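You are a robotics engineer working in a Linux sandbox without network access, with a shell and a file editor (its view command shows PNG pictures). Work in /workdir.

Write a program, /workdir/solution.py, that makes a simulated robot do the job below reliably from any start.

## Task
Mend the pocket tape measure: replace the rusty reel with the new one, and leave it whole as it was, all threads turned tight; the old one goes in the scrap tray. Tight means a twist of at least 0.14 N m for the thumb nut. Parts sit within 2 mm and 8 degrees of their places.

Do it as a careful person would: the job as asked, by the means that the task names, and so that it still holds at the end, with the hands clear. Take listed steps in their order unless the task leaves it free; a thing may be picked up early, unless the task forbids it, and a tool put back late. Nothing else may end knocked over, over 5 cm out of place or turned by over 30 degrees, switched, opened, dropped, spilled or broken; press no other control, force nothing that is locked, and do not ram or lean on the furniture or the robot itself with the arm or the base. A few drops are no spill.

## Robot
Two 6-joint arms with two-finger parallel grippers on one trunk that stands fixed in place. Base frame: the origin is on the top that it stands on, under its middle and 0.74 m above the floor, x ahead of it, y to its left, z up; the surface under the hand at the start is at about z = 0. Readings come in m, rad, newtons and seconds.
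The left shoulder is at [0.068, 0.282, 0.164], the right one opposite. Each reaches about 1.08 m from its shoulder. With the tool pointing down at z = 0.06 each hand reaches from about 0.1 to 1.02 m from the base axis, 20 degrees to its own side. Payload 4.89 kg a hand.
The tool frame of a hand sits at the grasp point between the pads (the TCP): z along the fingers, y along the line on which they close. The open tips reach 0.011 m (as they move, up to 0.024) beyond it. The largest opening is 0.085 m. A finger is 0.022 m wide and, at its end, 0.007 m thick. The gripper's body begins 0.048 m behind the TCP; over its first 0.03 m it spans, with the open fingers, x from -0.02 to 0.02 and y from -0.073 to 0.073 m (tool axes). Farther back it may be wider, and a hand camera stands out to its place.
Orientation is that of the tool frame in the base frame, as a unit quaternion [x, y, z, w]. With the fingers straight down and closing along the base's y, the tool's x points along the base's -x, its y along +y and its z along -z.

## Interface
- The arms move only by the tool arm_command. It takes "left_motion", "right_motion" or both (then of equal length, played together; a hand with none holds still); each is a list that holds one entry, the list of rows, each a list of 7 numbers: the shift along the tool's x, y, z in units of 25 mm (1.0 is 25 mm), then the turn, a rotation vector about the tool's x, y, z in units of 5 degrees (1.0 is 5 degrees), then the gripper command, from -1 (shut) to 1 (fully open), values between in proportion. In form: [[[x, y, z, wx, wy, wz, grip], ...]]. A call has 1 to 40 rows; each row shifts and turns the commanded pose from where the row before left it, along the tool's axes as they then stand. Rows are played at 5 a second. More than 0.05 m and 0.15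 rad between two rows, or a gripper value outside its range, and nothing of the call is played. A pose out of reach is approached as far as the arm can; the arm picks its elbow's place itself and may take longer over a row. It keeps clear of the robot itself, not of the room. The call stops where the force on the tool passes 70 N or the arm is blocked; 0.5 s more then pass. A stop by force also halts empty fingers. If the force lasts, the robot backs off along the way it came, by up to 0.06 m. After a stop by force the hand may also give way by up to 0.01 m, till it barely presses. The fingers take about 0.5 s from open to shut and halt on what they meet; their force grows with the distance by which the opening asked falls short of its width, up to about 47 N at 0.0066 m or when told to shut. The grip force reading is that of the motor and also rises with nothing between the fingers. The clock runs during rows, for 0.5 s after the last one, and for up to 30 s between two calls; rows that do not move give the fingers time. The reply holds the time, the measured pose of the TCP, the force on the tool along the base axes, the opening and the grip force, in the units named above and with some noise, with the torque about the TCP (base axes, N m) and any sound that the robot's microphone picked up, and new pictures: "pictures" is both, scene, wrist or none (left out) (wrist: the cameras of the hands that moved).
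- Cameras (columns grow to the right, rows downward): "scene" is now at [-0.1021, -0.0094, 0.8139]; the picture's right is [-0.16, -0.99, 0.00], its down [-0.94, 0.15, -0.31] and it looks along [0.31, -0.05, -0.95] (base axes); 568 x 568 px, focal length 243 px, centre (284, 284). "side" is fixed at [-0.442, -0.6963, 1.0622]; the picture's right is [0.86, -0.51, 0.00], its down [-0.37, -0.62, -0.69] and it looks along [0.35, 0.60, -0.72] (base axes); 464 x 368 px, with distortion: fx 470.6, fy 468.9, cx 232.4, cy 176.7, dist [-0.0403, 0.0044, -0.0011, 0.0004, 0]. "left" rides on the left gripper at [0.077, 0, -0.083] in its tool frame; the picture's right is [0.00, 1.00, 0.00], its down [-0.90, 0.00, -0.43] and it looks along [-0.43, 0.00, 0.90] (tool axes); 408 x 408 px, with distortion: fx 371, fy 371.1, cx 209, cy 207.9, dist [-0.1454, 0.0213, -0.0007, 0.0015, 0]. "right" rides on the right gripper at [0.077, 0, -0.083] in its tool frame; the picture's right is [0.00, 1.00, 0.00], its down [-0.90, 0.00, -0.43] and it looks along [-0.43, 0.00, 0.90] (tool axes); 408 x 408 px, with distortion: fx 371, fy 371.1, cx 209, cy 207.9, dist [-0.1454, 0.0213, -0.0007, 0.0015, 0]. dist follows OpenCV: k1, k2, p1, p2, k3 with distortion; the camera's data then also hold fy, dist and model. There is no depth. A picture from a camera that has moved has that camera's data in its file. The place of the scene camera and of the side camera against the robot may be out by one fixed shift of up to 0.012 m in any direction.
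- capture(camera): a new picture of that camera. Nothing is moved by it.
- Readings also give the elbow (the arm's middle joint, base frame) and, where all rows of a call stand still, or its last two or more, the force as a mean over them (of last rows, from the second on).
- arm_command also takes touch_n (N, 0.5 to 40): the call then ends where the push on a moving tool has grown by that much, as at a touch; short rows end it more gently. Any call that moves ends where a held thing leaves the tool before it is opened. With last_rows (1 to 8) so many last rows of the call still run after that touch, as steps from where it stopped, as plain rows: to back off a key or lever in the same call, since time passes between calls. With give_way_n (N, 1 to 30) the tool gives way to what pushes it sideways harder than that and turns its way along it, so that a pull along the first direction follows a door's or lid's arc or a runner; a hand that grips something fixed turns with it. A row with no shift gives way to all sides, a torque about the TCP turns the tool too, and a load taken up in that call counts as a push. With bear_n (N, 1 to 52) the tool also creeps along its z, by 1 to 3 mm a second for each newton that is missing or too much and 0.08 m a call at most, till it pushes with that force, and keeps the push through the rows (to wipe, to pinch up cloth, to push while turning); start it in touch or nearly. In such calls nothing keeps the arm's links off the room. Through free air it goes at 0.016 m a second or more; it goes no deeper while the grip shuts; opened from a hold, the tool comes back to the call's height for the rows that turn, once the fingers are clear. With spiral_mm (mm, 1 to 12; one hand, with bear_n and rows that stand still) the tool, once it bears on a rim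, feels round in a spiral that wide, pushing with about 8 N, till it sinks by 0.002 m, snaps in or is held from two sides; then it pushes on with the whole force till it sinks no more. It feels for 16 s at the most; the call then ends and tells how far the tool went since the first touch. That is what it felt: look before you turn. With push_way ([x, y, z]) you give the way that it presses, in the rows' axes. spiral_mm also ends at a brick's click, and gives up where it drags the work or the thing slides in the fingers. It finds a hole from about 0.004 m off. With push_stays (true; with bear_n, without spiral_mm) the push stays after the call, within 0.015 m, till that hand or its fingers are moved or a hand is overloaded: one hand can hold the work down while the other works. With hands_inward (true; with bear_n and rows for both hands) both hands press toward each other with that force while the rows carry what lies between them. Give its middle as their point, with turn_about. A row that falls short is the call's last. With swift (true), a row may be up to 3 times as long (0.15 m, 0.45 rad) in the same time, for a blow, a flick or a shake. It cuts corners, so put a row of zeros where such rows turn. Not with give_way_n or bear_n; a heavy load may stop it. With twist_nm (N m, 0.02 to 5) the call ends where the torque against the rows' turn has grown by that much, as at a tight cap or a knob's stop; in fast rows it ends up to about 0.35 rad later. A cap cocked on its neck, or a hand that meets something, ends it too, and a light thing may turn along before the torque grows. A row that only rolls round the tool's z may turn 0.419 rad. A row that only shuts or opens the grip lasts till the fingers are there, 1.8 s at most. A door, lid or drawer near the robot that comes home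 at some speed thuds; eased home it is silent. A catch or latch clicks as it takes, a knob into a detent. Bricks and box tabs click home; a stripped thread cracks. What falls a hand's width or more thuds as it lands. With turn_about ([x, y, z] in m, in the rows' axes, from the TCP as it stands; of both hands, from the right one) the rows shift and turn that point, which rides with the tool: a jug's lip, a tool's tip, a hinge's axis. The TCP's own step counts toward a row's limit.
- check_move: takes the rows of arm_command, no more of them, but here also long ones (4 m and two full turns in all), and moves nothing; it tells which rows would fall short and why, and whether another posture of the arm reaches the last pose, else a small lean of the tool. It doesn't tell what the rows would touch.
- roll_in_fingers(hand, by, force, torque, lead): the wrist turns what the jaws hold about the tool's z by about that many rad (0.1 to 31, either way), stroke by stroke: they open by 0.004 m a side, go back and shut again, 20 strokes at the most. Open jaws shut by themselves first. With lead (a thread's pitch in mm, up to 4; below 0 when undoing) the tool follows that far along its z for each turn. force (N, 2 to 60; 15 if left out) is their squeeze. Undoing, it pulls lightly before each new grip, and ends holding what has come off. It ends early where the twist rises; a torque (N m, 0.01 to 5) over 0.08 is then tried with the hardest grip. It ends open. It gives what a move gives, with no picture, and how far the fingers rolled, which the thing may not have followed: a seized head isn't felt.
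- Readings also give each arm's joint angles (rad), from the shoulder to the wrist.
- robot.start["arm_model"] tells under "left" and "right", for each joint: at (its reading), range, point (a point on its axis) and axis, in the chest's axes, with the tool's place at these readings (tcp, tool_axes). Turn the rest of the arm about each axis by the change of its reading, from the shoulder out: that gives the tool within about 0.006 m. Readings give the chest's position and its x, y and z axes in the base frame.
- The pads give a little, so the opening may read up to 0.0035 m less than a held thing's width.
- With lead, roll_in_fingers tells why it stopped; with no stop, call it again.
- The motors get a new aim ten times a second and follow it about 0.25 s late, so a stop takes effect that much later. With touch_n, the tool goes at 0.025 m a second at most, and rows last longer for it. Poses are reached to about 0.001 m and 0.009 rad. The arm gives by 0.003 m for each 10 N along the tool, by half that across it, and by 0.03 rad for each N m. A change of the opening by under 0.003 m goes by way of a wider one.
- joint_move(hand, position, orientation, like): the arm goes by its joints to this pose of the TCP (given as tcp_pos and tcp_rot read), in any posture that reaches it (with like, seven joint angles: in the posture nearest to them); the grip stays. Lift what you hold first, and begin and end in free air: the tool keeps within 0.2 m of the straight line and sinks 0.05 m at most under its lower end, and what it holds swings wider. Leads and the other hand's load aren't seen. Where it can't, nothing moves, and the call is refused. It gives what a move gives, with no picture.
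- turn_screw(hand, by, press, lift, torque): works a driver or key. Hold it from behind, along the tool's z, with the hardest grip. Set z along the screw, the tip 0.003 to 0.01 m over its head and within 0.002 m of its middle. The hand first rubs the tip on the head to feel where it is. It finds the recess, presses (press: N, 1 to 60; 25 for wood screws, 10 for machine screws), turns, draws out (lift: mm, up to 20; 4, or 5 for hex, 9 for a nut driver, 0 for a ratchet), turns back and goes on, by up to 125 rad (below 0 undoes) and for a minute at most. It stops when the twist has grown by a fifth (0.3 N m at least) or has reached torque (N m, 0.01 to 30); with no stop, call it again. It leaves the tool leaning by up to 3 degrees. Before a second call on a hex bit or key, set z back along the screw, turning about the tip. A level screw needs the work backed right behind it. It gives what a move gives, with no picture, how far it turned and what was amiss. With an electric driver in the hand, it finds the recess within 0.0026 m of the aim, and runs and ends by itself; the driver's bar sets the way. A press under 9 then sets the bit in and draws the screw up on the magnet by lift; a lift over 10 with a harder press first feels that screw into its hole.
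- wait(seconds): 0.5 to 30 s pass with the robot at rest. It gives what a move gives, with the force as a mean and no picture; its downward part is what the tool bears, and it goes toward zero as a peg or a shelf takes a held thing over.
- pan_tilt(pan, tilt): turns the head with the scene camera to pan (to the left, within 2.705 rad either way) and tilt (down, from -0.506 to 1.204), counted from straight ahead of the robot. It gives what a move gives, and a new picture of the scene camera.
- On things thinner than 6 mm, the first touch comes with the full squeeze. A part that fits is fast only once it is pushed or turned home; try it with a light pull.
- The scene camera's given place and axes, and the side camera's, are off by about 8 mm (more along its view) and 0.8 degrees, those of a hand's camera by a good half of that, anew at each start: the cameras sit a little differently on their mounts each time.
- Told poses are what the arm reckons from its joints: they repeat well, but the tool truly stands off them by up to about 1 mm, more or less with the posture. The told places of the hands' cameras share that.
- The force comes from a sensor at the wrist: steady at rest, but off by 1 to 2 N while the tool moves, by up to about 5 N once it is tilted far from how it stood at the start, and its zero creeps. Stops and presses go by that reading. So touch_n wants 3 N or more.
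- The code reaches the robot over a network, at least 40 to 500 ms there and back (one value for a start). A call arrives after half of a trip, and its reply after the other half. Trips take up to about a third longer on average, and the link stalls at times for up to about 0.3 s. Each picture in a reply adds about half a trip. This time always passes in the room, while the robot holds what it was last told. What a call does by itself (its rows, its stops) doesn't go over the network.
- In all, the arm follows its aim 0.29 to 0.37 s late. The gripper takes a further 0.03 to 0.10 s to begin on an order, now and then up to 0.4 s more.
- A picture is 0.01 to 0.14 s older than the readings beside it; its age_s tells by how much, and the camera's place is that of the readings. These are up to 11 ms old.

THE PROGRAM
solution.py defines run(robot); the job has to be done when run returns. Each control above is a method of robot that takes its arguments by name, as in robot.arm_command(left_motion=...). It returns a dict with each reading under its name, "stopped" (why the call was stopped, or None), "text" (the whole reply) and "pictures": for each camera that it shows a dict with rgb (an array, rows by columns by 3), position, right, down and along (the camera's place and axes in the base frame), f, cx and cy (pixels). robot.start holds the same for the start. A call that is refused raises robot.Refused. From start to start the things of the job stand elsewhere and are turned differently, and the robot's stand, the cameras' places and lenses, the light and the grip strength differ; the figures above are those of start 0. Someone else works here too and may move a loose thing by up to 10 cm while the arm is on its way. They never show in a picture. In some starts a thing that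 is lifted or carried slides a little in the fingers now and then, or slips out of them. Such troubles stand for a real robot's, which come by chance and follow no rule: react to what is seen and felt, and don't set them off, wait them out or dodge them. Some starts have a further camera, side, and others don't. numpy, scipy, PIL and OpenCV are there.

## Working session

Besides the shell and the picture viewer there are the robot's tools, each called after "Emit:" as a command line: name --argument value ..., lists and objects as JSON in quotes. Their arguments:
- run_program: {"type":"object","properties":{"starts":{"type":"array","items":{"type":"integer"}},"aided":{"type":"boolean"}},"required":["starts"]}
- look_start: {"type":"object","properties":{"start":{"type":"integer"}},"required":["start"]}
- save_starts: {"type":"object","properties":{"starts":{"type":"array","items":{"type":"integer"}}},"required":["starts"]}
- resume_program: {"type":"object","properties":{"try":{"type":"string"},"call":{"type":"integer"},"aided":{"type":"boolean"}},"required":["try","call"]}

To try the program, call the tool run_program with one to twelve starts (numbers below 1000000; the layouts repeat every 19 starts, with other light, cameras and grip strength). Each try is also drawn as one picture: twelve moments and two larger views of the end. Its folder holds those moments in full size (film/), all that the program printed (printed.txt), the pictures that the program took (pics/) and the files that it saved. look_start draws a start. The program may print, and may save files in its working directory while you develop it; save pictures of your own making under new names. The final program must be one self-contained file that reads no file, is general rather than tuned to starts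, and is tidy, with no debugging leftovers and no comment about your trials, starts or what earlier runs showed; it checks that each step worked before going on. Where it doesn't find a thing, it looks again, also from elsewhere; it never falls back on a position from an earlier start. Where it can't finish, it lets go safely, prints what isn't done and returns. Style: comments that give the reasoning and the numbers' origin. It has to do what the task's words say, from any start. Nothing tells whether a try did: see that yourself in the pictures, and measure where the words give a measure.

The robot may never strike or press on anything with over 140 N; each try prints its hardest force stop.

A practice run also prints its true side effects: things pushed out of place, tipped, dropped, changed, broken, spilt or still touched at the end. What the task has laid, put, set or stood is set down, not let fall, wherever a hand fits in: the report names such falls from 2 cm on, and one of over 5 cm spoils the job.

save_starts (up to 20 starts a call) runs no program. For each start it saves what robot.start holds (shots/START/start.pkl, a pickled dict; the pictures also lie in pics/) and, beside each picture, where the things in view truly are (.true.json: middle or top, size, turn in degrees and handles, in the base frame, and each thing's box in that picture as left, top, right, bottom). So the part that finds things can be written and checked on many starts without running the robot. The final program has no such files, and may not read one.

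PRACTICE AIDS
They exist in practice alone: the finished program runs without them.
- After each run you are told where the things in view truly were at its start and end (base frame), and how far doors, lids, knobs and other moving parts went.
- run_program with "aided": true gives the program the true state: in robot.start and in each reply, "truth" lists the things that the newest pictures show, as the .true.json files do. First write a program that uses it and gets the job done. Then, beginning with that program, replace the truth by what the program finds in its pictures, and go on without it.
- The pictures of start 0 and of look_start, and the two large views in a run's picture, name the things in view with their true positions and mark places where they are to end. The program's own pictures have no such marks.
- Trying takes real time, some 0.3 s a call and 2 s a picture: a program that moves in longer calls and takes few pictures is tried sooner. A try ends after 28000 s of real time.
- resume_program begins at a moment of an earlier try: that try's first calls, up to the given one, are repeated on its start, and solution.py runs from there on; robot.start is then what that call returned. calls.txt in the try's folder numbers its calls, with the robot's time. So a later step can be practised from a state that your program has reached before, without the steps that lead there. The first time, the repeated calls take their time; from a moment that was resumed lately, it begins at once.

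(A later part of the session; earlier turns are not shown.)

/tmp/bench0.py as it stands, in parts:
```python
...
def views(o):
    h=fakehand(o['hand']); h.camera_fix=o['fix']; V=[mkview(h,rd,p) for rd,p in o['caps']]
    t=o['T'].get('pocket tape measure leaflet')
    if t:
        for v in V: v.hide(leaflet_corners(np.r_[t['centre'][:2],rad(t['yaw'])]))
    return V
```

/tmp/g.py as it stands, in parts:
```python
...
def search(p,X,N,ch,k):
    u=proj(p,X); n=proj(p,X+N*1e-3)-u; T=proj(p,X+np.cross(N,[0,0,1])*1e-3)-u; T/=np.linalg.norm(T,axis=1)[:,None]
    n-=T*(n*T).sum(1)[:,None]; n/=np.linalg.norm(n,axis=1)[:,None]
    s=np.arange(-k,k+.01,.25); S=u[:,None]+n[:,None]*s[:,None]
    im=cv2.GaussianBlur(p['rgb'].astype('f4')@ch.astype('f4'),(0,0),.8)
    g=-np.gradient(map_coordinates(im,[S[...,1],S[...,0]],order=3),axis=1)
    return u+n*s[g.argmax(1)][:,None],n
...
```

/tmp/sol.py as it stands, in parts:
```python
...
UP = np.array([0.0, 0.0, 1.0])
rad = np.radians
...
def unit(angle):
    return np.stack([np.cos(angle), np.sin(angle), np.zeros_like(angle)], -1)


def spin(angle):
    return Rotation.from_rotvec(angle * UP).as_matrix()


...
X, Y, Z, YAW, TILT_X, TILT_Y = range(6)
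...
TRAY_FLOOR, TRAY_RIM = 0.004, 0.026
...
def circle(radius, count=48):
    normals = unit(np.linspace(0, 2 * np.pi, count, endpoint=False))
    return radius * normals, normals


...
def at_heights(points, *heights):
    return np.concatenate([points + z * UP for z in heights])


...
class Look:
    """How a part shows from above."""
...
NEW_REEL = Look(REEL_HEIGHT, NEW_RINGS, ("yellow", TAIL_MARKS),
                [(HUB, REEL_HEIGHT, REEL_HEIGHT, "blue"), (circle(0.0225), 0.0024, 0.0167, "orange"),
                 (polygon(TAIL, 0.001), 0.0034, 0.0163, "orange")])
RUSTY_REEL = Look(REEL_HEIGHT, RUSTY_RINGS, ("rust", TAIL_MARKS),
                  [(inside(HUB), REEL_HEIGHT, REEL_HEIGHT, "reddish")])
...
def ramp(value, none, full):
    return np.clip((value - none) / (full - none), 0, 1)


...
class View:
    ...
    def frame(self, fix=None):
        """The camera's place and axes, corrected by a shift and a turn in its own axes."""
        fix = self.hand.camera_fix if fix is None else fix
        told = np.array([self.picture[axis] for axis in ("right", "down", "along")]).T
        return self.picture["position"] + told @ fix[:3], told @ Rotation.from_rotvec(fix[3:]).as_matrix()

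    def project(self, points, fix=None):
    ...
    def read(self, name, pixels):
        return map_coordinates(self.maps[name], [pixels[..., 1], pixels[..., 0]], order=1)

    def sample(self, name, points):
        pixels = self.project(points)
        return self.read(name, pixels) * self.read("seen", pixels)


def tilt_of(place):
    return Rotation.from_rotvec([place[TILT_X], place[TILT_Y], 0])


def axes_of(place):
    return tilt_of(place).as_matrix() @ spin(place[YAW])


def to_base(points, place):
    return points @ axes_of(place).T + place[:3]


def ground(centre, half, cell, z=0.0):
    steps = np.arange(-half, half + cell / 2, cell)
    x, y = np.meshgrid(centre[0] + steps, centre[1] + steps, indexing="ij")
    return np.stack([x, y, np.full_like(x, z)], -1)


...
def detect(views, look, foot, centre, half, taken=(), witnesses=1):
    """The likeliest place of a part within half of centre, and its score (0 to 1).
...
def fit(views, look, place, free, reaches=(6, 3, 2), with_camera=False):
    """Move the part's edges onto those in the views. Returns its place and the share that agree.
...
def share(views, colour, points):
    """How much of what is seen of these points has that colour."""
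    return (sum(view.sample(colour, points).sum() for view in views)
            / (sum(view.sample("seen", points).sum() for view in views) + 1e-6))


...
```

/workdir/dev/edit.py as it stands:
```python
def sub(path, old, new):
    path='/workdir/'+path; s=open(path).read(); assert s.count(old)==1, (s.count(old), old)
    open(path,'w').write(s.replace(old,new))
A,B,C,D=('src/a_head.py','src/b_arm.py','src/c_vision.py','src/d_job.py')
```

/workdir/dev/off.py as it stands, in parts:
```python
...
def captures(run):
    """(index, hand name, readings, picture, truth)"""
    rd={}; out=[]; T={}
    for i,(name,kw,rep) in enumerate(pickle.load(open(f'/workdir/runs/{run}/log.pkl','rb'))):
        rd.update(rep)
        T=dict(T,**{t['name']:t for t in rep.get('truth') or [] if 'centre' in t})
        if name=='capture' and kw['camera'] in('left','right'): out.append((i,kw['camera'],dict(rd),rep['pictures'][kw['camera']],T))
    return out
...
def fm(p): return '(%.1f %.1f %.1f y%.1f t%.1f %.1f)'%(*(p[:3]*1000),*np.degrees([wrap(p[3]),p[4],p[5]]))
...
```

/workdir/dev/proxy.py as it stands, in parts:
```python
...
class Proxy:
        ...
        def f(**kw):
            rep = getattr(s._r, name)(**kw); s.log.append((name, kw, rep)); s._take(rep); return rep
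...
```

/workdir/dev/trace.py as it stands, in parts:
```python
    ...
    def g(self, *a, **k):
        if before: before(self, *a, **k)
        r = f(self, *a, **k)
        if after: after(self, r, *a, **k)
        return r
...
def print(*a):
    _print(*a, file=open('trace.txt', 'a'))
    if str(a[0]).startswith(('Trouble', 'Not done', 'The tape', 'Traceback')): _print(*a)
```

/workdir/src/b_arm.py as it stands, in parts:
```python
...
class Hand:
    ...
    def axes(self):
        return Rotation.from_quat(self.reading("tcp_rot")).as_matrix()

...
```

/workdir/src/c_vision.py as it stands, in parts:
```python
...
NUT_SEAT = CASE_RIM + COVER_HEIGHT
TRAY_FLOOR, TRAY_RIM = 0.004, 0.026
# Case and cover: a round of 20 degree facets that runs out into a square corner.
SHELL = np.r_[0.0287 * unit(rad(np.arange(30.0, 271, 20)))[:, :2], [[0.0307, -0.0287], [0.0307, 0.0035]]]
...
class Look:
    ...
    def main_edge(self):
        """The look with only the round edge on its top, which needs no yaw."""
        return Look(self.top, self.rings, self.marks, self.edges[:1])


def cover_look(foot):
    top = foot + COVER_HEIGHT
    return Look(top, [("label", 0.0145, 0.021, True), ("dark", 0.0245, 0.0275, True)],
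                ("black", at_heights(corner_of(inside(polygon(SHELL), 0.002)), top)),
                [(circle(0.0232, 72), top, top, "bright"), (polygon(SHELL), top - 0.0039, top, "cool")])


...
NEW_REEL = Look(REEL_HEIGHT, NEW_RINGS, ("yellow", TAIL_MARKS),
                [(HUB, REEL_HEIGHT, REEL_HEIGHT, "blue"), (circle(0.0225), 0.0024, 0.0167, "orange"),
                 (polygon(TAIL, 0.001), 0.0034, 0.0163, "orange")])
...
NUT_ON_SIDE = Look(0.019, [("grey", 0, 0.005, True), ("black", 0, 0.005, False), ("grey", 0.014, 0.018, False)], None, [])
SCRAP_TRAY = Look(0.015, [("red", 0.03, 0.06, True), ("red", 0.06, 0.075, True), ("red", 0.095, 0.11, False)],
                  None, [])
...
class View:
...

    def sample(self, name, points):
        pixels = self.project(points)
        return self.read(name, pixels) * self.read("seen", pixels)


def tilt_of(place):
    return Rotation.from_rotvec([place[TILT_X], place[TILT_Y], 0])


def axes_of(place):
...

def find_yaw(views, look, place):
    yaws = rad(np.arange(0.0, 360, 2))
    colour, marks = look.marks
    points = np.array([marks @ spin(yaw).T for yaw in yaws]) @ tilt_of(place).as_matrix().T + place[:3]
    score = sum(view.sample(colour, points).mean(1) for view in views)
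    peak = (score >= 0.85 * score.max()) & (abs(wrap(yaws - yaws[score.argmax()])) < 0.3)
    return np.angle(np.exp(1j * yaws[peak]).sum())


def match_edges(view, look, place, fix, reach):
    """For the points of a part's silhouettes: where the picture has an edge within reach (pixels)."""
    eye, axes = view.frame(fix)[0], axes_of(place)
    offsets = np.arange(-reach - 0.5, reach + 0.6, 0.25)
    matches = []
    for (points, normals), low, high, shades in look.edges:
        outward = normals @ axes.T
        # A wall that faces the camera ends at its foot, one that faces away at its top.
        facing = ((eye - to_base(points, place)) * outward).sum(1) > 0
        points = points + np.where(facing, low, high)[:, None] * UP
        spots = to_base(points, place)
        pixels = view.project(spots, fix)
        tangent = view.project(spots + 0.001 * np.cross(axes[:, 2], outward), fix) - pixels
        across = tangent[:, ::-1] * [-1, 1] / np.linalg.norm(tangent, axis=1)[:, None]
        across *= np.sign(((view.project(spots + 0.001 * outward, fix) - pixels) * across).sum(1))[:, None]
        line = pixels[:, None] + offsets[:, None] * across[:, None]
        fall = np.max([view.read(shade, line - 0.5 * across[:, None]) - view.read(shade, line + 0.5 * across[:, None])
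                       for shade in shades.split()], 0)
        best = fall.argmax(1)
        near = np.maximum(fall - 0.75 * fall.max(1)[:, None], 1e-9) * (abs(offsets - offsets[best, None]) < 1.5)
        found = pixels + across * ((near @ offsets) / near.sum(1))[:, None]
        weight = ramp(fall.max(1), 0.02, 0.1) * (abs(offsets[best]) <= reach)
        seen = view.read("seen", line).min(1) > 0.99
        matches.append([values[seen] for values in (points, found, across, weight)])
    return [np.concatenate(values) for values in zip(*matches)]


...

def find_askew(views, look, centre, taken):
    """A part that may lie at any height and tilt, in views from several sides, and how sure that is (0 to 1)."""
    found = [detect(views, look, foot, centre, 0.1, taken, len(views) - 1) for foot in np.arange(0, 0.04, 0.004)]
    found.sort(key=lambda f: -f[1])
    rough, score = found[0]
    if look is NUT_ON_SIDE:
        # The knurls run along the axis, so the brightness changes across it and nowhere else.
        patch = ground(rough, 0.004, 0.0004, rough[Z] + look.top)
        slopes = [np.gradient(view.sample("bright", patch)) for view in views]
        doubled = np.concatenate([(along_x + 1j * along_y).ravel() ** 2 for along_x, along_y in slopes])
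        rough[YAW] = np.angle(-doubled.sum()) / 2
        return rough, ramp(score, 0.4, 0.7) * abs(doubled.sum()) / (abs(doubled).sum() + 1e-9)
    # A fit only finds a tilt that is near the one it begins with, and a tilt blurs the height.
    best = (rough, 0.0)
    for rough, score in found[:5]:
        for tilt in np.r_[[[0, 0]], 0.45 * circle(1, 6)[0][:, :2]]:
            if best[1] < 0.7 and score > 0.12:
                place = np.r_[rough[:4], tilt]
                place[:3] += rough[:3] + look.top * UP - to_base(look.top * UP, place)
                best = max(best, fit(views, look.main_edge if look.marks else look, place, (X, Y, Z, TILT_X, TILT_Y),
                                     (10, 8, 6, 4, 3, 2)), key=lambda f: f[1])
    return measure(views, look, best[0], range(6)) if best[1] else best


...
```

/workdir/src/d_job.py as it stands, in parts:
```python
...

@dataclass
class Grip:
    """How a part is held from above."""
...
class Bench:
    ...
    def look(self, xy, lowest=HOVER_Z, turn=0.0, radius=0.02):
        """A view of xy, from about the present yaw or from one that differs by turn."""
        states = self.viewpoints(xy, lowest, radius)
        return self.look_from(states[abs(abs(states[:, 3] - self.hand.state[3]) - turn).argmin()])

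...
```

View /tmp/m.png

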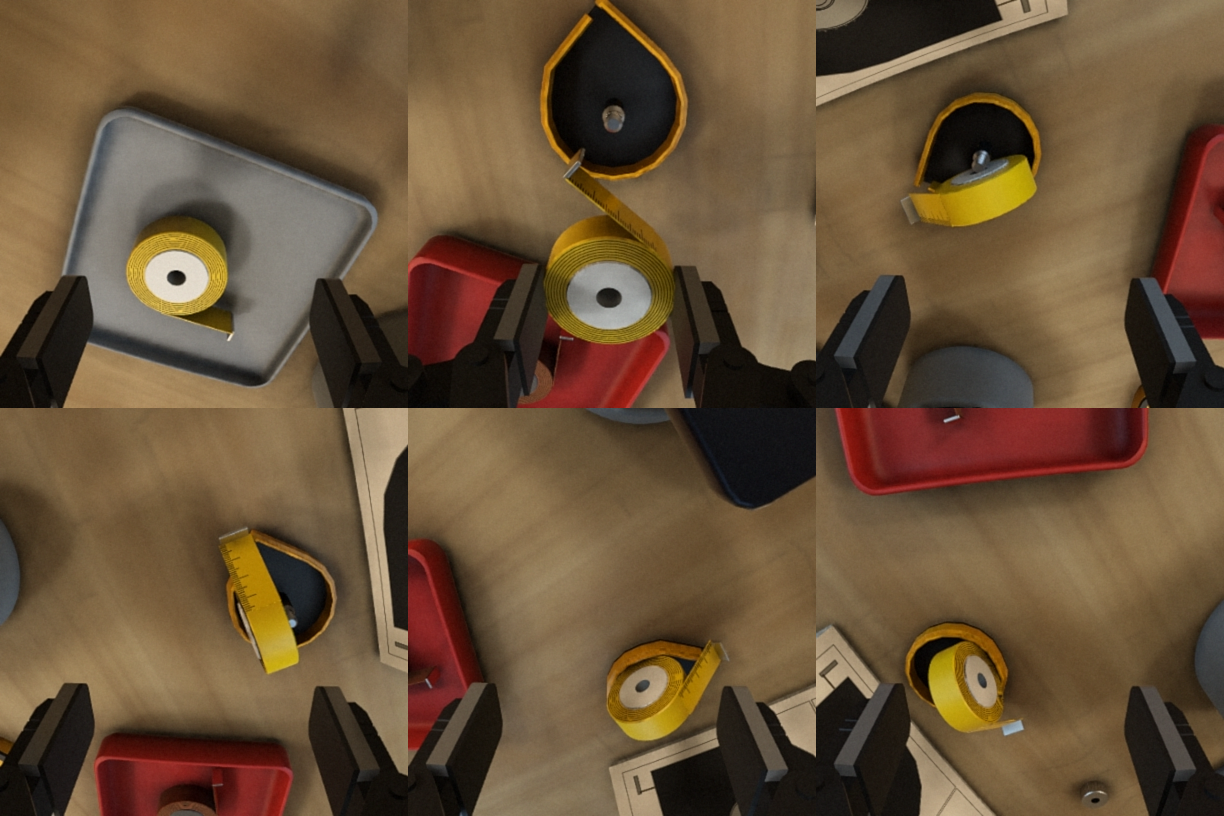

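```bash
cd /workdir; cat dev/mkrounds.py; cat dev/bench0.py dev/bench_round.py; grep -c "" runs/028_start42/trace.txt; grep -n "calib" runs/028_start42/trace.txt runs/029_start54/trace.txt runs/029_start49/trace.txt runs/029_start56/trace.txt
```

```text
"""Collect look_round view sets from logs into dev/rounds.pkl"""
import re,sys
exec(open('/workdir/dev/off.py').read())
NAMES={'thumb nut':'thumb nut','cover':'tape measure cover','rusty reel':'rusty reel','new reel':'new reel','tape measure':'tape measure case'}
out=[]
for run in sorted(glob.glob('/workdir/runs/02[6-9]_*')+glob.glob('/workdir/runs/03*_*')):
    try: lines=open(run+'/trace.txt').read().split('\n')
    except: continue
    if not any('round ' in l.lower() for l in lines): continue
    caps={c[0]:c for c in captures(run.split('/')[-1])}; idx=sorted(caps); fix={}; seen={}
    for l in lines:
        m=re.search(r'calib (\w+) [\d.]+ \[(.*)\]',l)
        if m: fix[m.group(1)]=np.array(m.group(2).split(),float)/1000
        m=re.search(r'#(\d+)\] (round|ROUND MISS) (thumb nut|cover|rusty reel|new reel|tape measure)',l)
        if not m: continue
        k=idx.index(int(m.group(1)))
        for e in (k-4,k):
            g=[caps[i] for i in idx[e-3:e+1]]
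            zs=[c[2][c[1]+'_tcp_pos'][2] for c in g]
            if len(g)<4 or np.ptp(zs)>.004 or zs[0]<.1 or len({c[1] for c in g})>1 or g[0][1] not in fix: continue
            T=g[-1][4]; t=T.get(NAMES[m.group(3)])
            h=fakehand(g[0][1]); h.camera_fix=fix[h.name]
            V=[mkview(h,c[2],c[3]) for c in g]
            A=np.zeros((2,2));b=np.zeros(2)
            for v in V:
                o=v.tcp[:2]; d=v.tool[:2,0]; P=np.eye(2)-np.outer(d,d); A+=P; b+=P@o
            centre=np.linalg.solve(A,b)
            key=(m.group(3),tuple(np.round(centre/.02)),tuple(t['centre']),h.name)
            seen[key]=seen.get(key,0)+1
            if seen[key]>1: continue
            out.append(dict(run=run[-11:],n=g[-1][0],part=m.group(3),hand=h.name,fix=h.camera_fix,caps=[(c[2],c[3]) for c in g],centre=centre,T=T,t=t))
for o in out: o['caps']=[({k:v for k,v in rd.items() if k.startswith(('left','right'))},p) for rd,p in o['caps']]
pickle.dump(out,open('/workdir/dev/rounds.pkl','wb'))
for o in out: print(o['run'],o['n'],o['part'],'d%.0f'%(1000*np.linalg.norm(o['centre']-o['t']['centre'][:2])),'z',o['t']['centre'][2],'tilt',o['t']['tilt'],end=' | ')
exec(open('/workdir/dev/off.py').read())
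R=pickle.load(open('/workdir/dev/rounds.pkl','rb'))
def views(o):
    h=fakehand(o['hand']); h.camera_fix=o['fix']; V=[mkview(h,rd,p) for rd,p in o['caps']]
    t=o['T'].get('pocket tape measure leaflet')
    if t:
        for v in V: v.hide(leaflet_corners(np.r_[t['centre'][:2],rad(t['yaw'])]))
    return V
exec(open('/workdir/dev/bench0.py').read())
from multiprocessing import Pool
TILTS = np.r_[[[0, 0]], 0.45 * unit(rad(np.arange(0.0, 360, 60)))[:, :2]]
def ma(views, look, rough):
    if look is NUT_ON_SIDE: return measure_askew(views,look,rough)
    top = to_base(look.top * UP, rough); fits=[]
    for tilt in TILTS:
        place = np.r_[rough[:4], tilt]
        place[:3] += top - to_base(look.top * UP, place)
        fits.append(fit(views, look.main_edge if look.marks else look, place, (X, Y, Z, TILT_X, TILT_Y), (10, 8, 6, 4, 3, 2)))
    place, _ = max(fits, key=lambda f: f[1])
    return measure(views, look, place, range(6))
LOOKS={'thumb nut':[FALLEN_NUT,NUT_ON_SIDE],'cover':[COVER],'new reel':[NEW_REEL],'rusty reel':[RUSTY_REEL],'tape measure':[CLOSED_CASE]}
OFF={'cover':[.0013,0,.007],'new reel':[.0078,-.0031,.009],'rusty reel':[.0078,-.0031,.009],'tape measure':[.0013,0,.017],'thumb nut':[0,0,.0055]}
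def one(o):
    V=views(o); c=np.array(o['t']['centre']); d=np.linalg.norm(o['centre']-c[:2]); t0=time.time()
    if d>.3: return ''
    s='%s %d %s d%.0f z%.0f t%d'%(o['run'][4:],o['n'],o['part'][:5],d*1000,c[2]*1000,o['t']['tilt'])
    taken=[np.array(o['T'][n]['centre']) for n in ('new reel','rusty reel') if o['part']=='thumb nut' and n in o['T'] and np.linalg.norm(np.subtract(o['T'][n]['centre'],o['T']['tape measure case']['centre']))>.03]
    best=(0,1,0,0)
    for l in LOOKS[o['part']]:
        q,ag=find_askew(V,l,o['centre'],taken)
        e=to_base(np.array(OFF[o['part']]),q)-c
        s+=' | ag%.2f t%.0f e%s'%(ag,np.degrees(np.linalg.norm(q[4:])),np.round(e*1000).astype(int))
        best=max(best,(ag,np.linalg.norm(e),np.degrees(np.linalg.norm(q[4:])),l is NUT_ON_SIDE))
    tt=o['t']['tilt']%180
    good=best[0]>.6 and best[1]<.005 and (abs(best[2]-tt)<6 or best[3] and tt==90)
    if good or d>.1 and best[0]<.45: return ''
    return s+' %.1fs'%(time.time()-t0)
with Pool(2) as P:
    for s in P.map(one,R):
        if s: print(s)
76
runs/028_start42/trace.txt:2:[45 #23] calib right 0.096 [-0.4 -4.1  0.7  1.2  4.  15.8] 0.98
runs/028_start42/trace.txt:22:[319 #167] calib left 0.073 [ 6.2  4.5  0.7  5.4 -2.8 27.2] 0.77
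runs/028_start42/trace.txt:32:[408 #210] calib left 0.099 [ 6.6  3.4  1.6  1.4 -4.9  3.9] 0.83
runs/029_start54/trace.txt:2:[45 #23] calib right 0.096 [ 3.  -1.8 15.4  4.7 -2.4  9.2] 0.97
runs/029_start54/trace.txt:29:[421 #218] calib left 0.073 [ 3.2 -2.2 -0.2  3.4 -3.   1.4] 0.75
runs/029_start54/trace.txt:38:[494 #259] calib left 0.099 [  2.4  -2.3   1.    4.5   1.5 -12.4] 0.77
runs/029_start49/trace.txt:2:[41 #23] calib right 0.096 [-0.8 -0.8  3.9 -5.5 -5.1  2.4] 0.99
runs/029_start49/trace.txt:29:[386 #216] calib left 0.073 [ 0.1  2.3 -4.5  7.6 -6.5 14.5] 0.81
runs/029_start49/trace.txt:35:[429 #244] calib left 0.099 [-0.7  1.9 -3.6  6.7 -2.7 -6.5] 0.84
runs/029_start56/trace.txt:2:[41 #23] calib right 0.096 [-1.   2.2 -5.4 -3.1  2.1 -9.9] 0.99
runs/029_start56/trace.txt:21:[187 #102] calib left 0.096 [ 0.3  2.6  7.4 -6.2 -4.8  0.1] 0.97
```

```bash
cd /workdir; cat > /tmp/v2.py <<'EOF'
exec(open('/workdir/dev/off.py').read())
ims=[]
for run,ids in (('029_start49',[286,290,293,303,316,319]),('029_start56',[274,277,303])):
    for c in captures(run):
        if c[0] in ids:
            im=c[3]['rgb'][...,::-1]
            im=im[110:380,70:340] if c[0]!=286 else im[60:330,70:340]
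            im=cv2.resize(im,(408,408),interpolation=cv2.INTER_CUBIC); cv2.putText(im,'%s #%d'%(run[-2:],c[0]),(5,20),0,.6,(255,255,255),2); ims.append(im)
cv2.imwrite('/tmp/m.png',np.vstack([np.hstack(ims[i:i+3]) for i in range(0,9,3)]))
EOF
python3 /tmp/v2.py
```

```text
(no output)
```

View /tmp/m.png

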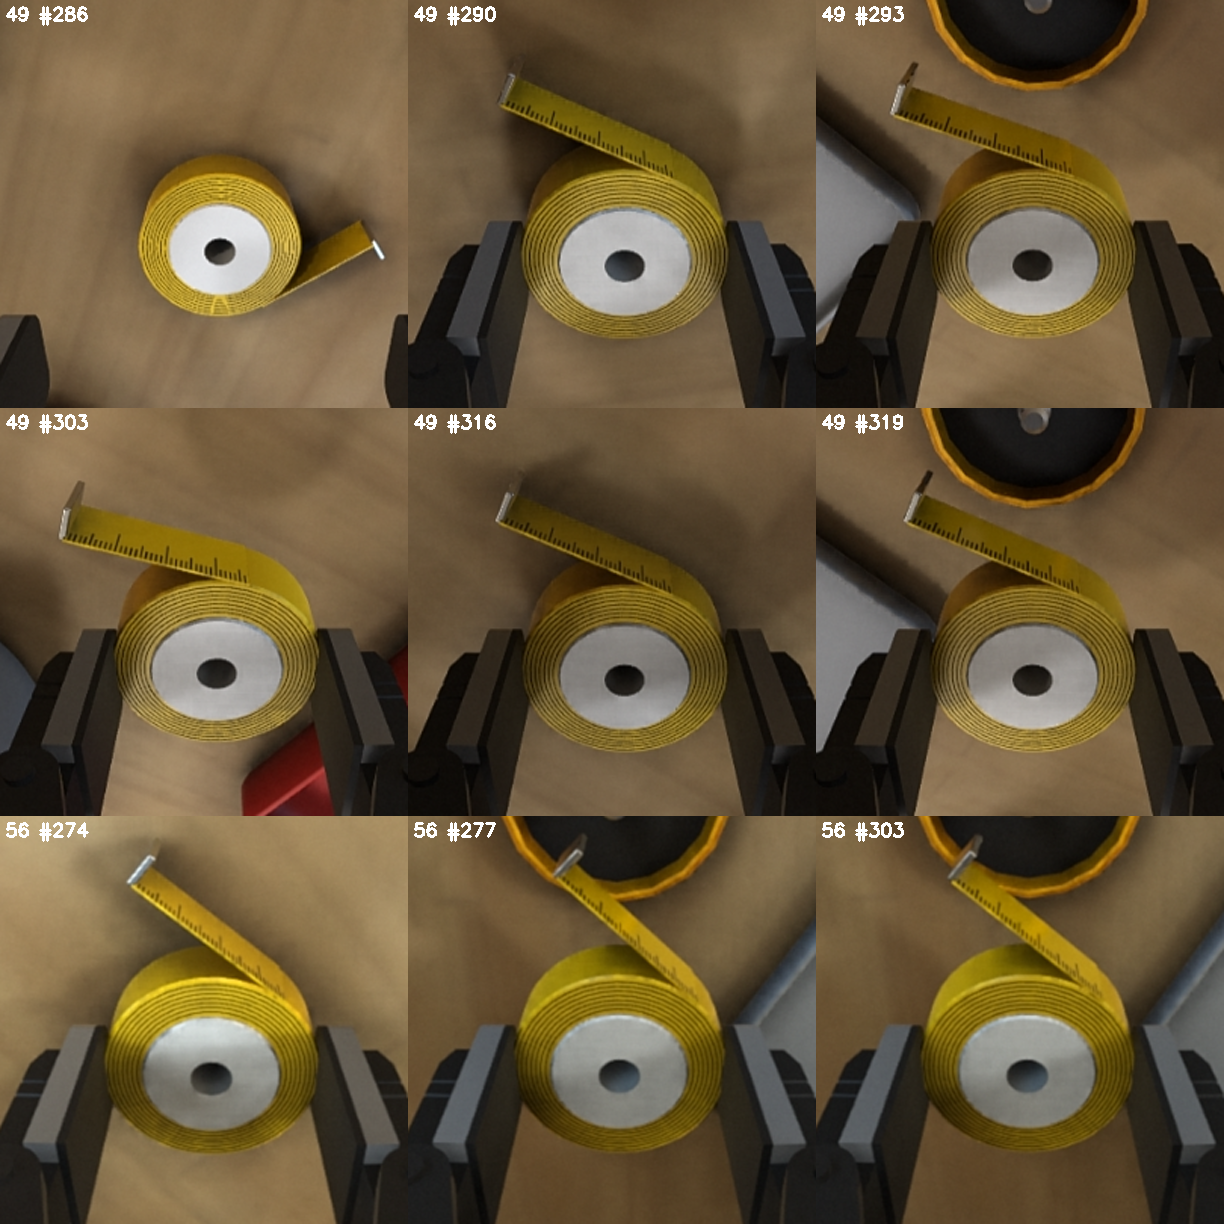

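```bash
cd /workdir; cp -r src dev/src_029; cat > /tmp/e4.py <<'EOF'
exec(open('/workdir/dev/edit.py').read())
sub(C, "@dataclass\nclass Look:", "@dataclass(eq=False)\nclass Look:")
sub(C, '''        return Look(self.top, self.rings, self.marks, self.edges[:1])
''', '''        return Look(self.top, self.rings, self.marks, self.edges[:1])

    @property
    def mirrored(self):
        """The look of a reel from below, where its tail runs the other way round."""
        flip = np.array([1, -1, 1])
        return Look(self.top, self.rings, (self.marks[0], self.marks[1] * flip),
                    [((points * flip, normals * flip), *rest) for (points, normals), *rest in self.edges])
''')
sub(C, "TRAY_FLOOR, TRAY_RIM = 0.004, 0.026\n", "REEL_RADIUS, TRAY_FLOOR = 0.0225, 0.004\n")
sub(C, "(circle(0.0225), 0.0024", "(circle(REEL_RADIUS), 0.0024")
sub(C, '''SCRAP_TRAY = Look(''', '''# A reel that fell may lie upside down or stand on its edge. In the frame of one that stands, z points
# to the highest spot of its rim and its top looks toward -y.
UPTURNED_REEL = NEW_REEL.mirrored
NEW_ON_EDGE = Look(2 * REEL_RADIUS, [("yellow", 0, 0.006, True)], None, [])
RUSTY_ON_EDGE = Look(2 * REEL_RADIUS, [("rust", 0, 0.006, True)], None, [])
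FACES = {NEW_ON_EDGE: NEW_REEL, RUSTY_ON_EDGE: RUSTY_REEL}
SCRAP_TRAY = Look(''')
sub(C, '''    def sample(self, name, points):
        pixels = self.project(points)
        return self.read(name, pixels) * self.read("seen", pixels)
''', '''    def sample(self, name, points):
        pixels = self.project(points)
        return self.read(name, pixels) * self.read("seen", pixels)

    def faces(self, point, normal):
        """Whether a face there shows, at 12 degrees or more."""
        toward = self.frame()[0] - point
        return toward @ normal > 0.2 * np.linalg.norm(toward)
''')
sub(C, '''def find_yaw(views, look, place):
    yaws = rad(np.arange(0.0, 360, 2))
    colour, marks = look.marks
    points = np.array([marks @ spin(yaw).T for yaw in yaws]) @ tilt_of(place).as_matrix().T + place[:3]
    score = sum(view.sample(colour, points).mean(1) for view in views)
''', '''def yaw_scores(views, look, place):
    yaws = rad(np.arange(0.0, 360, 2))
    colour, marks = look.marks
    points = np.array([marks @ spin(yaw).T for yaw in yaws]) @ tilt_of(place).as_matrix().T + place[:3]
    return yaws, sum((view.sample(colour, points) * (points[..., 2] > -0.002)).mean(1) for view in views)


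def is_upturned(views, look, place):
    return yaw_scores(views, look.mirrored, place)[1].max() > yaw_scores(views, look, place)[1].max()


def find_yaw(views, look, place):
    yaws, score = yaw_scores(views, look, place)
''')
sub(C, '''def find_askew(views, look, centre, taken):
    """A part that may lie at any height and tilt, in views from several sides, and how sure that is (0 to 1)."""
''', '''def find_on_edge(views, look, centre, taken):
    """A reel that stands: its rim shows from all sides, and near that one of its faces from some."""
    face, best = FACES[look], (None, 0.0)
    top, score = detect(views, look, 0.0, centre, 0.1, taken, len(views) - 1)
    if score < 0.4:
        return top, 0.0
    hubs = np.concatenate([ground(top, 0.027, 0.003, z).reshape(-1, 3) for z in np.arange(0.018, 0.04, 0.003)])
    starts = []
    for tilt, about in product(rad([55, 75, 95]), circle(1, 18)[0]):
        place = np.r_[0, 0, 0, 0, tilt * about[:2]]
        normal = axes_of(place)[:, 2]
        facing = [view for view in views if view.faces(top[:3] + REEL_RADIUS * UP, normal)]
        if facing:
            score = np.prod([np.mean([view.sample(colour, hubs[:, None] + to_base(circle((inner + outer) / 2, 10)[0], place))
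                                      for view in facing], (0, 2)) for colour, inner, outer, _ in face.rings], 0)
            place[:3] = hubs[score.argmax()] - face.top * normal
            starts.append((score.max(), facing, place))
    for _, facing, place in sorted(starts, key=lambda start: -start[0])[:10]:
        place, agree = fit(facing, face.main_edge, place, (X, Y, Z, TILT_X, TILT_Y), (10, 8, 6, 4, 3, 2))
        # One view takes a flat reel for a standing one as well, but the others then miss its rim.
        middle, rim = to_base(face.top / 2 * UP, place), to_base(at_heights(circle(0.02)[0], 0.006, 0.012), place)
        rim = rim[rim[:, 2] > middle[2] + 0.01]
        sure = agree * ramp(share(views, face.rings[0][0], rim), 0.6, 0.9)
        best = max(best, (place, sure), key=lambda f: f[1])
    place, sure = best
    if not sure:
        return top, 0.0
    normal = axes_of(place)[:, 2] * (-1 if is_upturned(views, face, place) else 1)
    yaw = np.arctan2(normal[1], normal[0]) + np.pi / 2
    standing = np.r_[to_base(face.top / 2 * UP, place), yaw, -np.arcsin(normal[2]) * unit(yaw)[:2]]
    return np.r_[to_base(-REEL_RADIUS * UP, standing), standing[3:]], sure


def find_askew(views, look, centre, taken):
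    """A part that may lie at any height and tilt, in views from several sides, and how sure that is (0 to 1)."""
    if look in FACES:
        return find_on_edge(views, look, centre, taken)
''')
EOF
python3 /tmp/e4.py; grep -n TRAY_RIM src/*.py
cat > /tmp/b5.py <<'EOF'
exec(open('/workdir/dev/bench0.py').read())
import re
from multiprocessing import Pool
def sets(run):
    lines=open('/workdir/runs/'+run+'/trace.txt').read().split('\n'); caps={c[0]:c for c in captures(run)}; idx=sorted(caps); fix={}; out=[]
    for l in lines:
        m=re.search(r'calib (\w+) [\d.]+ \[(.*)\]',l)
        if m: fix[m.group(1)]=np.array(m.group(2).split(),float)/1000
        m=re.search(r'#(\d+)\] (ROUND MISS) (new reel)',l)
        if m:
            k=idx.index(int(m.group(1))); g=[caps[i] for i in idx[k-3:k+1]]
            out.append(dict(run=run,n=g[-1][0],hand=g[0][1],fix=fix[g[0][1]],caps=[(c[2],c[3]) for c in g],T=g[-1][4]))
    return out
S=sets('029_start54')[:7]+sets('028_start42')[:4]
def one(o):
    V=views(o); t0=time.time(); c=np.array([.124,-.098,0]) if '54' in o['run'] else np.array([.195,.042,0])
    q,s=find_on_edge(V,NEW_ON_EDGE,c,[])
    return '%s %d %s sure %.2f mid %s %s %.1fs'%(o['run'],o['n'],o['hand'],s,to_base(REEL_RADIUS*UP,q)*1000,fm(q),time.time()-t0)
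with Pool(2) as P: print('\n'.join(P.map(one,S)))
EOF
python3 /tmp/b5.py
```

```text
029_start54 303 left sure 0.98 mid [159.3 -95.9  28.2] (155.9 -95.6 6.0 y-93.9 t0.6 8.5) 2.4s
029_start54 311 left sure 0.99 mid [158.5 -95.6  29.2] (155.2 -95.4 6.9 y-92.5 t0.4 8.2) 2.2s
029_start54 346 right sure 1.00 mid [156.3 -95.7  31.6] (153.6 -95.6 9.2 y-92.7 t0.3 6.9) 2.2s
029_start54 354 right sure 1.00 mid [155.7 -95.4  32.6] (153.2 -95.3 10.2 y-93.3 t0.4 6.4) 2.2s
029_start54 389 left sure 0.96 mid [158.3 -95.5  29.6] (155.1 -95.3 7.3 y-93.2 t0.5 8.3) 2.1s
029_start54 397 left sure 0.96 mid [158.5 -95.7  29.2] (155.3 -95.5 6.9 y-92.3 t0.3 8.2) 2.1s
029_start54 409 left sure 1.00 mid [158.4 -95.6  29.6] (155.2 -95.4 7.3 y-93.2 t0.5 8.3) 2.2s
028_start42 255 left sure 1.00 mid [222.9  67.9  22.6] (222.7 67.2 0.1 y162.8 t-1.6 0.5) 2.4s
028_start42 263 left sure 1.00 mid [222.8  68.   22.7] (222.6 67.4 0.2 y163.4 t-1.5 0.4) 2.3s
028_start42 298 right sure 1.00 mid [224.3  66.6  22.3] (224.0 65.7 -0.2 y162.2 t-2.3 0.7) 2.2s
028_start42 306 right sure 1.00 mid [224.1  66.7  22.1] (223.8 65.9 -0.4 y162.4 t-2.0 0.6) 2.2s
```

```bash
cd /workdir; cat > /tmp/e5.py <<'EOF'
exec(open('/workdir/dev/edit.py').read())
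sub(C, '''        outward = normals @ axes.T
        # A wall''', '''        outward = normals @ axes.T
        if (eye - place[:3]) @ axes[:, 2] < 0:      # a reel shows the same edges from behind
            low, high = look.top - low, look.top - high
        # A wall''')
sub(C, '''    normal = axes_of(place)[:, 2] * (-1 if is_upturned(views, face, place) else 1)
''', '''    # A view of the other face tells the distance far better than the hub's size does.
    normal = axes_of(place)[:, 2]
    either = [view for view in views if view.faces(place[:3], normal) or view.faces(place[:3], -normal)]
    place, _ = fit(either, face.main_edge, place, (X, Y, Z, TILT_X, TILT_Y), (10, 6, 3, 2))
    normal = axes_of(place)[:, 2] * (-1 if is_upturned(views, face, place) else 1)
''')
EOF
python3 /tmp/e5.py; python3 /tmp/b5.py; sed -i 's/            T=g\[-1\]\[4\]; t=T.get(NAMES\[m.group(3)\])/&\n            if t is None: continue/' dev/mkrounds.py; python3 dev/mkrounds.py | tr '|' '\n' | grep -c reel
cat > /tmp/b6.py <<'EOF'
exec(open('/workdir/dev/bench0.py').read())
from multiprocessing import Pool
def one(o):
    if 'reel' not in o['part']: return ''
    V=views(o); c=np.array(o['t']['centre']); d=np.linalg.norm(o['centre']-c[:2])
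    if d>.3: return ''
    flat,edge=(NEW_REEL,NEW_ON_EDGE) if o['part']=='new reel' else (RUSTY_REEL,RUSTY_ON_EDGE)
    q,ag=find_askew(V,flat,o['centre'],[]); q2,ag2=find_askew(V,edge,o['centre'],[])
    a,b=(yaw_scores(V,l,q)[1].max()/4 for l in (flat,flat.mirrored))
    return '%s %d %s d%.0f z%.0f t%d | flat %.2f t%.0f tail %.2f mirrored %.2f | edge %.2f %s'%(o['run'][4:],o['n'],o['part'][:5],d*1000,c[2]*1000,o['t']['tilt'],ag,np.degrees(np.linalg.norm(q[4:])),a,b,ag2,fm(q2) if ag2>.2 else '')
with Pool(2) as P:
    for s in P.map(one,R):
        if s: print(s)
EOF
python3 /tmp/b6.py
```

```text
029_start54 303 left sure 0.98 mid [158.4 -95.4  29.4] (155.3 -95.2 7.1 y-93.4 t0.5 7.9) 2.5s
029_start54 311 left sure 0.99 mid [158.5 -95.6  29.2] (155.2 -95.4 6.9 y-92.5 t0.4 8.2) 2.1s
029_start54 346 right sure 1.00 mid [158.3 -95.5  28.9] (155.0 -95.3 6.7 y-93.4 t0.5 8.5) 2.4s
029_start54 354 right sure 1.00 mid [158.3 -95.4  29.2] (155.0 -95.2 6.9 y-93.5 t0.5 8.2) 2.4s
029_start54 389 left sure 0.96 mid [158.5 -95.6  29.1] (155.3 -95.5 6.8 y-92.8 t0.4 8.3) 2.1s
029_start54 397 left sure 0.96 mid [158.5 -95.7  29.2] (155.3 -95.5 6.9 y-92.4 t0.3 8.2) 2.0s
029_start54 409 left sure 1.00 mid [158.4 -95.7  29.6] (155.2 -95.5 7.3 y-93.3 t0.5 8.2) 2.2s
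028_start42 255 left sure 1.00 mid [222.8  67.8  22.7] (222.6 67.2 0.2 y162.7 t-1.5 0.5) 2.3s
028_start42 263 left sure 1.00 mid [222.5  67.7  23.2] (222.4 67.2 0.7 y163.6 t-1.4 0.4) 2.1s
028_start42 298 right sure 1.00 mid [224.3  66.6  22.3] (224.0 65.7 -0.2 y162.2 t-2.3 0.7) 2.0s
028_start42 306 right sure 1.00 mid [224.   66.7  22.1] (223.8 65.9 -0.3 y162.2 t-1.9 0.6) 2.2s
71
start19 245 rusty d8 z18 t20 | flat 1.00 t19 tail 0.54 mirrored 0.41 | edge 0.00 
start22 303 rusty d36 z13 t0 | flat 1.00 t1 tail 0.70 mirrored 0.47 | edge 0.16 
start23 224 new r d22 z19 t22 | flat 0.73 t21 tail 0.84 mirrored 0.60 | edge 0.11 
start23 244 new r d8 z9 t0 | flat 0.72 t1 tail 0.92 mirrored 0.47 | edge 0.03 
start23 265 new r d20 z15 t21 | flat 0.69 t20 tail 0.73 mirrored 0.46 | edge 0.00 
start23 285 new r d7 z9 t0 | flat 0.71 t3 tail 0.97 mirrored 0.49 | edge 0.00 
start26 166 rusty d42 z13 t0 | flat 1.00 t0 tail 0.38 mirrored 0.31 | edge 0.36 (158.8 -139.4 11.4 y13.2 t-87.2 -20.4)
start26 205 new r d25 z15 t15 | flat 0.69 t13 tail 0.81 mirrored 0.60 | edge 0.00 
start26 225 new r d9 z9 t0 | flat 0.68 t1 tail 0.90 mirrored 0.49 | edge 0.00 
start30 264 rusty d38 z9 t0 | flat 1.00 t1 tail 0.91 mirrored 0.43 | edge 0.31 (82.0 -121.8 8.5 y10.9 t-87.8 -16.9)
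start30 347 rusty d21 z13 t0 | flat 1.00 t0 tail 0.60 mirrored 0.41 | edge 0.25 (41.5 -227.6 -6.6 y-49.1 t-18.3 21.2)
start31 171 new r d13 z23 t31 | flat 0.75 t28 tail 0.83 mirrored 0.56 | edge 0.93 (141.0 98.8 7.5 y-176.4 t61.8 3.9)
start31 191 new r d8 z9 t0 | flat 0.75 t2 tail 0.88 mirrored 0.37 | edge 0.00 
start31 214 new r d29 z17 t21 | flat 0.72 t20 tail 0.76 mirrored 0.63 | edge 0.00 
start31 234 new r d8 z9 t0 | flat 0.74 t1 tail 0.79 mirrored 0.39 | edge 0.00 
start32 310 rusty d32 z13 t0 | flat 1.00 t0 tail 0.69 mirrored 0.45 | edge 0.57 (33.8 -186.2 12.6 y28.5 t-78.8 -42.7)
start35 294 new r d8 z19 t24 | flat 0.79 t22 tail 0.98 mirrored 0.72 | edge 0.00 
start35 314 new r d5 z9 t0 | flat 0.84 t1 tail 0.83 mirrored 0.40 | edge 0.00 
start35 335 new r d4 z29 t56 | flat 0.71 t53 tail 0.91 mirrored 0.63 | edge 0.96 (137.5 -170.0 4.6 y153.8 t33.3 -16.4)
start35 355 new r d5 z9 t0 | flat 0.81 t1 tail 0.94 mirrored 0.43 | edge 0.00 
start37 301 rusty d26 z13 t0 | flat 1.00 t1 tail 0.32 mirrored 0.36 | edge 0.72 (170.9 -106.7 11.7 y-162.0 t-85.0 -27.6)
start37 328 new r d11 z23 t0 | flat 0.70 t2 tail 0.81 mirrored 0.42 | edge 0.00 
start37 361 new r d13 z23 t0 | flat 0.68 t1 tail 0.93 mirrored 0.42 | edge 0.00 
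start39 169 rusty d26 z16 t25 | flat 1.00 t24 tail 0.65 mirrored 0.29 | edge 1.00 (170.7 66.0 7.6 y37.8 t-51.6 -40.0)
start40 152 rusty d18 z28 t46 | flat 0.84 t44 tail 0.42 mirrored 0.38 | edge 1.00 (73.6 -84.2 5.3 y170.7 t45.1 -7.4)
start40 206 new r d14 z16 t23 | flat 0.69 t21 tail 0.92 mirrored 0.56 | edge 0.99 (118.7 247.8 7.9 y89.3 t-0.9 -69.7)
start40 241 new r d21 z19 t21 | flat 0.69 t20 tail 0.82 mirrored 0.60 | edge 0.00 
start41 576 rusty d9 z9 t0 | flat 1.00 t1 tail 0.49 mirrored 0.25 | edge 0.00 
start41 603 rusty d9 z9 t0 | flat 1.00 t0 tail 0.47 mirrored 0.26 | edge 0.37 (200.8 221.3 7.9 y176.2 t89.5 -5.9)
start41 702 rusty d7 z9 t0 | flat 1.00 t0 tail 0.54 mirrored 0.26 | edge 0.00 
start41 740 rusty d3 z9 t0 | flat 1.00 t0 tail 0.47 mirrored 0.24 | edge 0.38 (155.3 179.6 7.8 y-156.6 t82.4 35.6)
start41 915 rusty d5 z9 t0 | flat 1.00 t0 tail 0.41 mirrored 0.21 | edge 0.40 (197.2 218.6 7.8 y175.9 t89.6 -6.5)
start41 1091 rusty d45 z9 t0 | flat 1.00 t1 tail 0.58 mirrored 0.28 | edge 1.00 (166.9 149.1 7.5 y-176.4 t89.3 5.6)
start41 1099 rusty d9 z9 t0 | flat 1.00 t1 tail 0.70 mirrored 0.30 | edge 0.00 
start41 1412 rusty d6 z9 t0 | flat 1.00 t1 tail 0.73 mirrored 0.31 | edge 0.00 
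start41 1477 rusty d19 z9 t0 | flat 1.00 t1 tail 0.64 mirrored 0.33 | edge 0.00 
start41 1666 rusty d9 z9 t0 | flat 1.00 t1 tail 0.61 mirrored 0.27 | edge 0.00 
start41 1827 rusty d9 z9 t0 | flat 1.00 t0 tail 0.78 mirrored 0.31 | edge 0.00 
start41 1864 rusty d14 z9 t0 | flat 1.00 t0 tail 0.90 mirrored 0.40 | edge 0.00 
start41 2039 rusty d8 z9 t0 | flat 0.99 t1 tail 0.88 mirrored 0.42 | edge 0.06 
start41 2125 rusty d22 z9 t0 | flat 1.00 t0 tail 0.75 mirrored 0.37 | edge 0.00 
start41 2348 rusty d2 z9 t0 | flat 1.00 t1 tail 0.83 mirrored 0.35 | edge 0.30 (131.2 217.7 7.4 y-151.4 t78.3 42.8)
start41 2385 rusty d6 z9 t0 | flat 1.00 t0 tail 0.79 mirrored 0.32 | edge 0.21 (135.1 210.9 7.7 y-164.9 t86.5 23.4)
start41 2423 rusty d14 z9 t0 | flat 1.00 t0 tail 0.78 mirrored 0.33 | edge 0.00 
start41 2536 rusty d7 z9 t0 | flat 1.00 t0 tail 0.77 mirrored 0.30 | edge 0.03 
start41 2560 rusty d12 z9 t0 | flat 0.97 t0 tail 0.83 mirrored 0.36 | edge 0.25 (144.5 229.7 7.9 y-175.8 t89.5 6.6)
start41 2660 rusty d4 z9 t0 | flat 1.00 t1 tail 0.83 mirrored 0.35 | edge 0.00 
start41 2897 rusty d2 z9 t0 | flat 1.00 t0 tail 0.89 mirrored 0.41 | edge 0.00 
start42 186 rusty d26 z15 t18 | flat 0.96 t17 tail 0.79 mirrored 0.51 | edge 0.00 
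start42 255 new r d41 z18 t90 | flat 0.00 t0 tail 0.67 mirrored 0.67 | edge 1.00 (222.6 67.2 0.2 y162.7 t-1.5 0.5)
start42 290 new r d32 z18 t90 | flat 0.00 t0 tail 0.68 mirrored 0.78 | edge 1.00 (225.4 64.7 1.7 y162.1 t-2.7 0.9)
start42 333 new r d106 z18 t90 | flat 0.00 t0 tail 0.54 mirrored 0.73 | edge 0.00 
start42 376 new r d30 z18 t90 | flat 0.00 t0 tail 0.71 mirrored 0.72 | edge 1.00 (225.5 64.6 1.6 y162.3 t-2.8 0.9)
start42 419 new r d107 z18 t90 | flat 0.00 t0 tail 0.54 mirrored 0.73 | edge 0.00 
start43 273 new r d19 z19 t21 | flat 0.65 t20 tail 0.93 mirrored 0.59 | edge 0.00 
start43 305 new r d26 z16 t24 | flat 0.69 t21 tail 0.68 mirrored 0.40 | edge 0.00 
start45 176 rusty d77 z9 t180 | flat 1.00 t2 tail 0.45 mirrored 0.84 | edge 0.00 
start45 184 rusty d9 z9 t180 | flat 0.96 t1 tail 0.44 mirrored 0.90 | edge 0.00 
start45 240 new r d18 z15 t23 | flat 0.68 t21 tail 0.93 mirrored 0.57 | edge 0.83 (93.8 182.5 8.1 y150.7 t60.7 -34.0)
start45 253 new r d17 z9 t0 | flat 0.73 t1 tail 0.97 mirrored 0.57 | edge 0.00 
start46 187 rusty d27 z17 t22 | flat 0.99 t20 tail 0.88 mirrored 0.52 | edge 0.85 (205.1 40.7 7.7 y-43.3 t-50.4 47.6)
start47 152 rusty d23 z13 t0 | flat 1.00 t0 tail 0.36 mirrored 0.30 | edge 0.25 (204.5 -155.3 11.5 y32.7 t-75.4 -48.5)
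start48 194 rusty d30 z9 t0 | flat 1.00 t0 tail 0.83 mirrored 0.43 | edge 0.89 (128.8 -21.5 7.8 y2.2 t-89.6 -3.4)
start48 258 new r d2 z21 t26 | flat 0.66 t24 tail 0.83 mirrored 0.55 | edge 0.27 (167.8 69.4 -5.7 y-163.2 t24.6 7.4)
start48 292 new r d37 z15 t26 | flat 0.64 t24 tail 0.93 mirrored 0.56 | edge 1.00 (211.0 74.0 8.2 y142.1 t52.8 -41.1)
start48 307 new r d68 z9 t0 | flat 0.65 t1 tail 0.74 mirrored 0.62 | edge 0.00 
start48 315 new r d8 z9 t0 | flat 0.69 t1 tail 0.94 mirrored 0.73 | edge 0.00 
```

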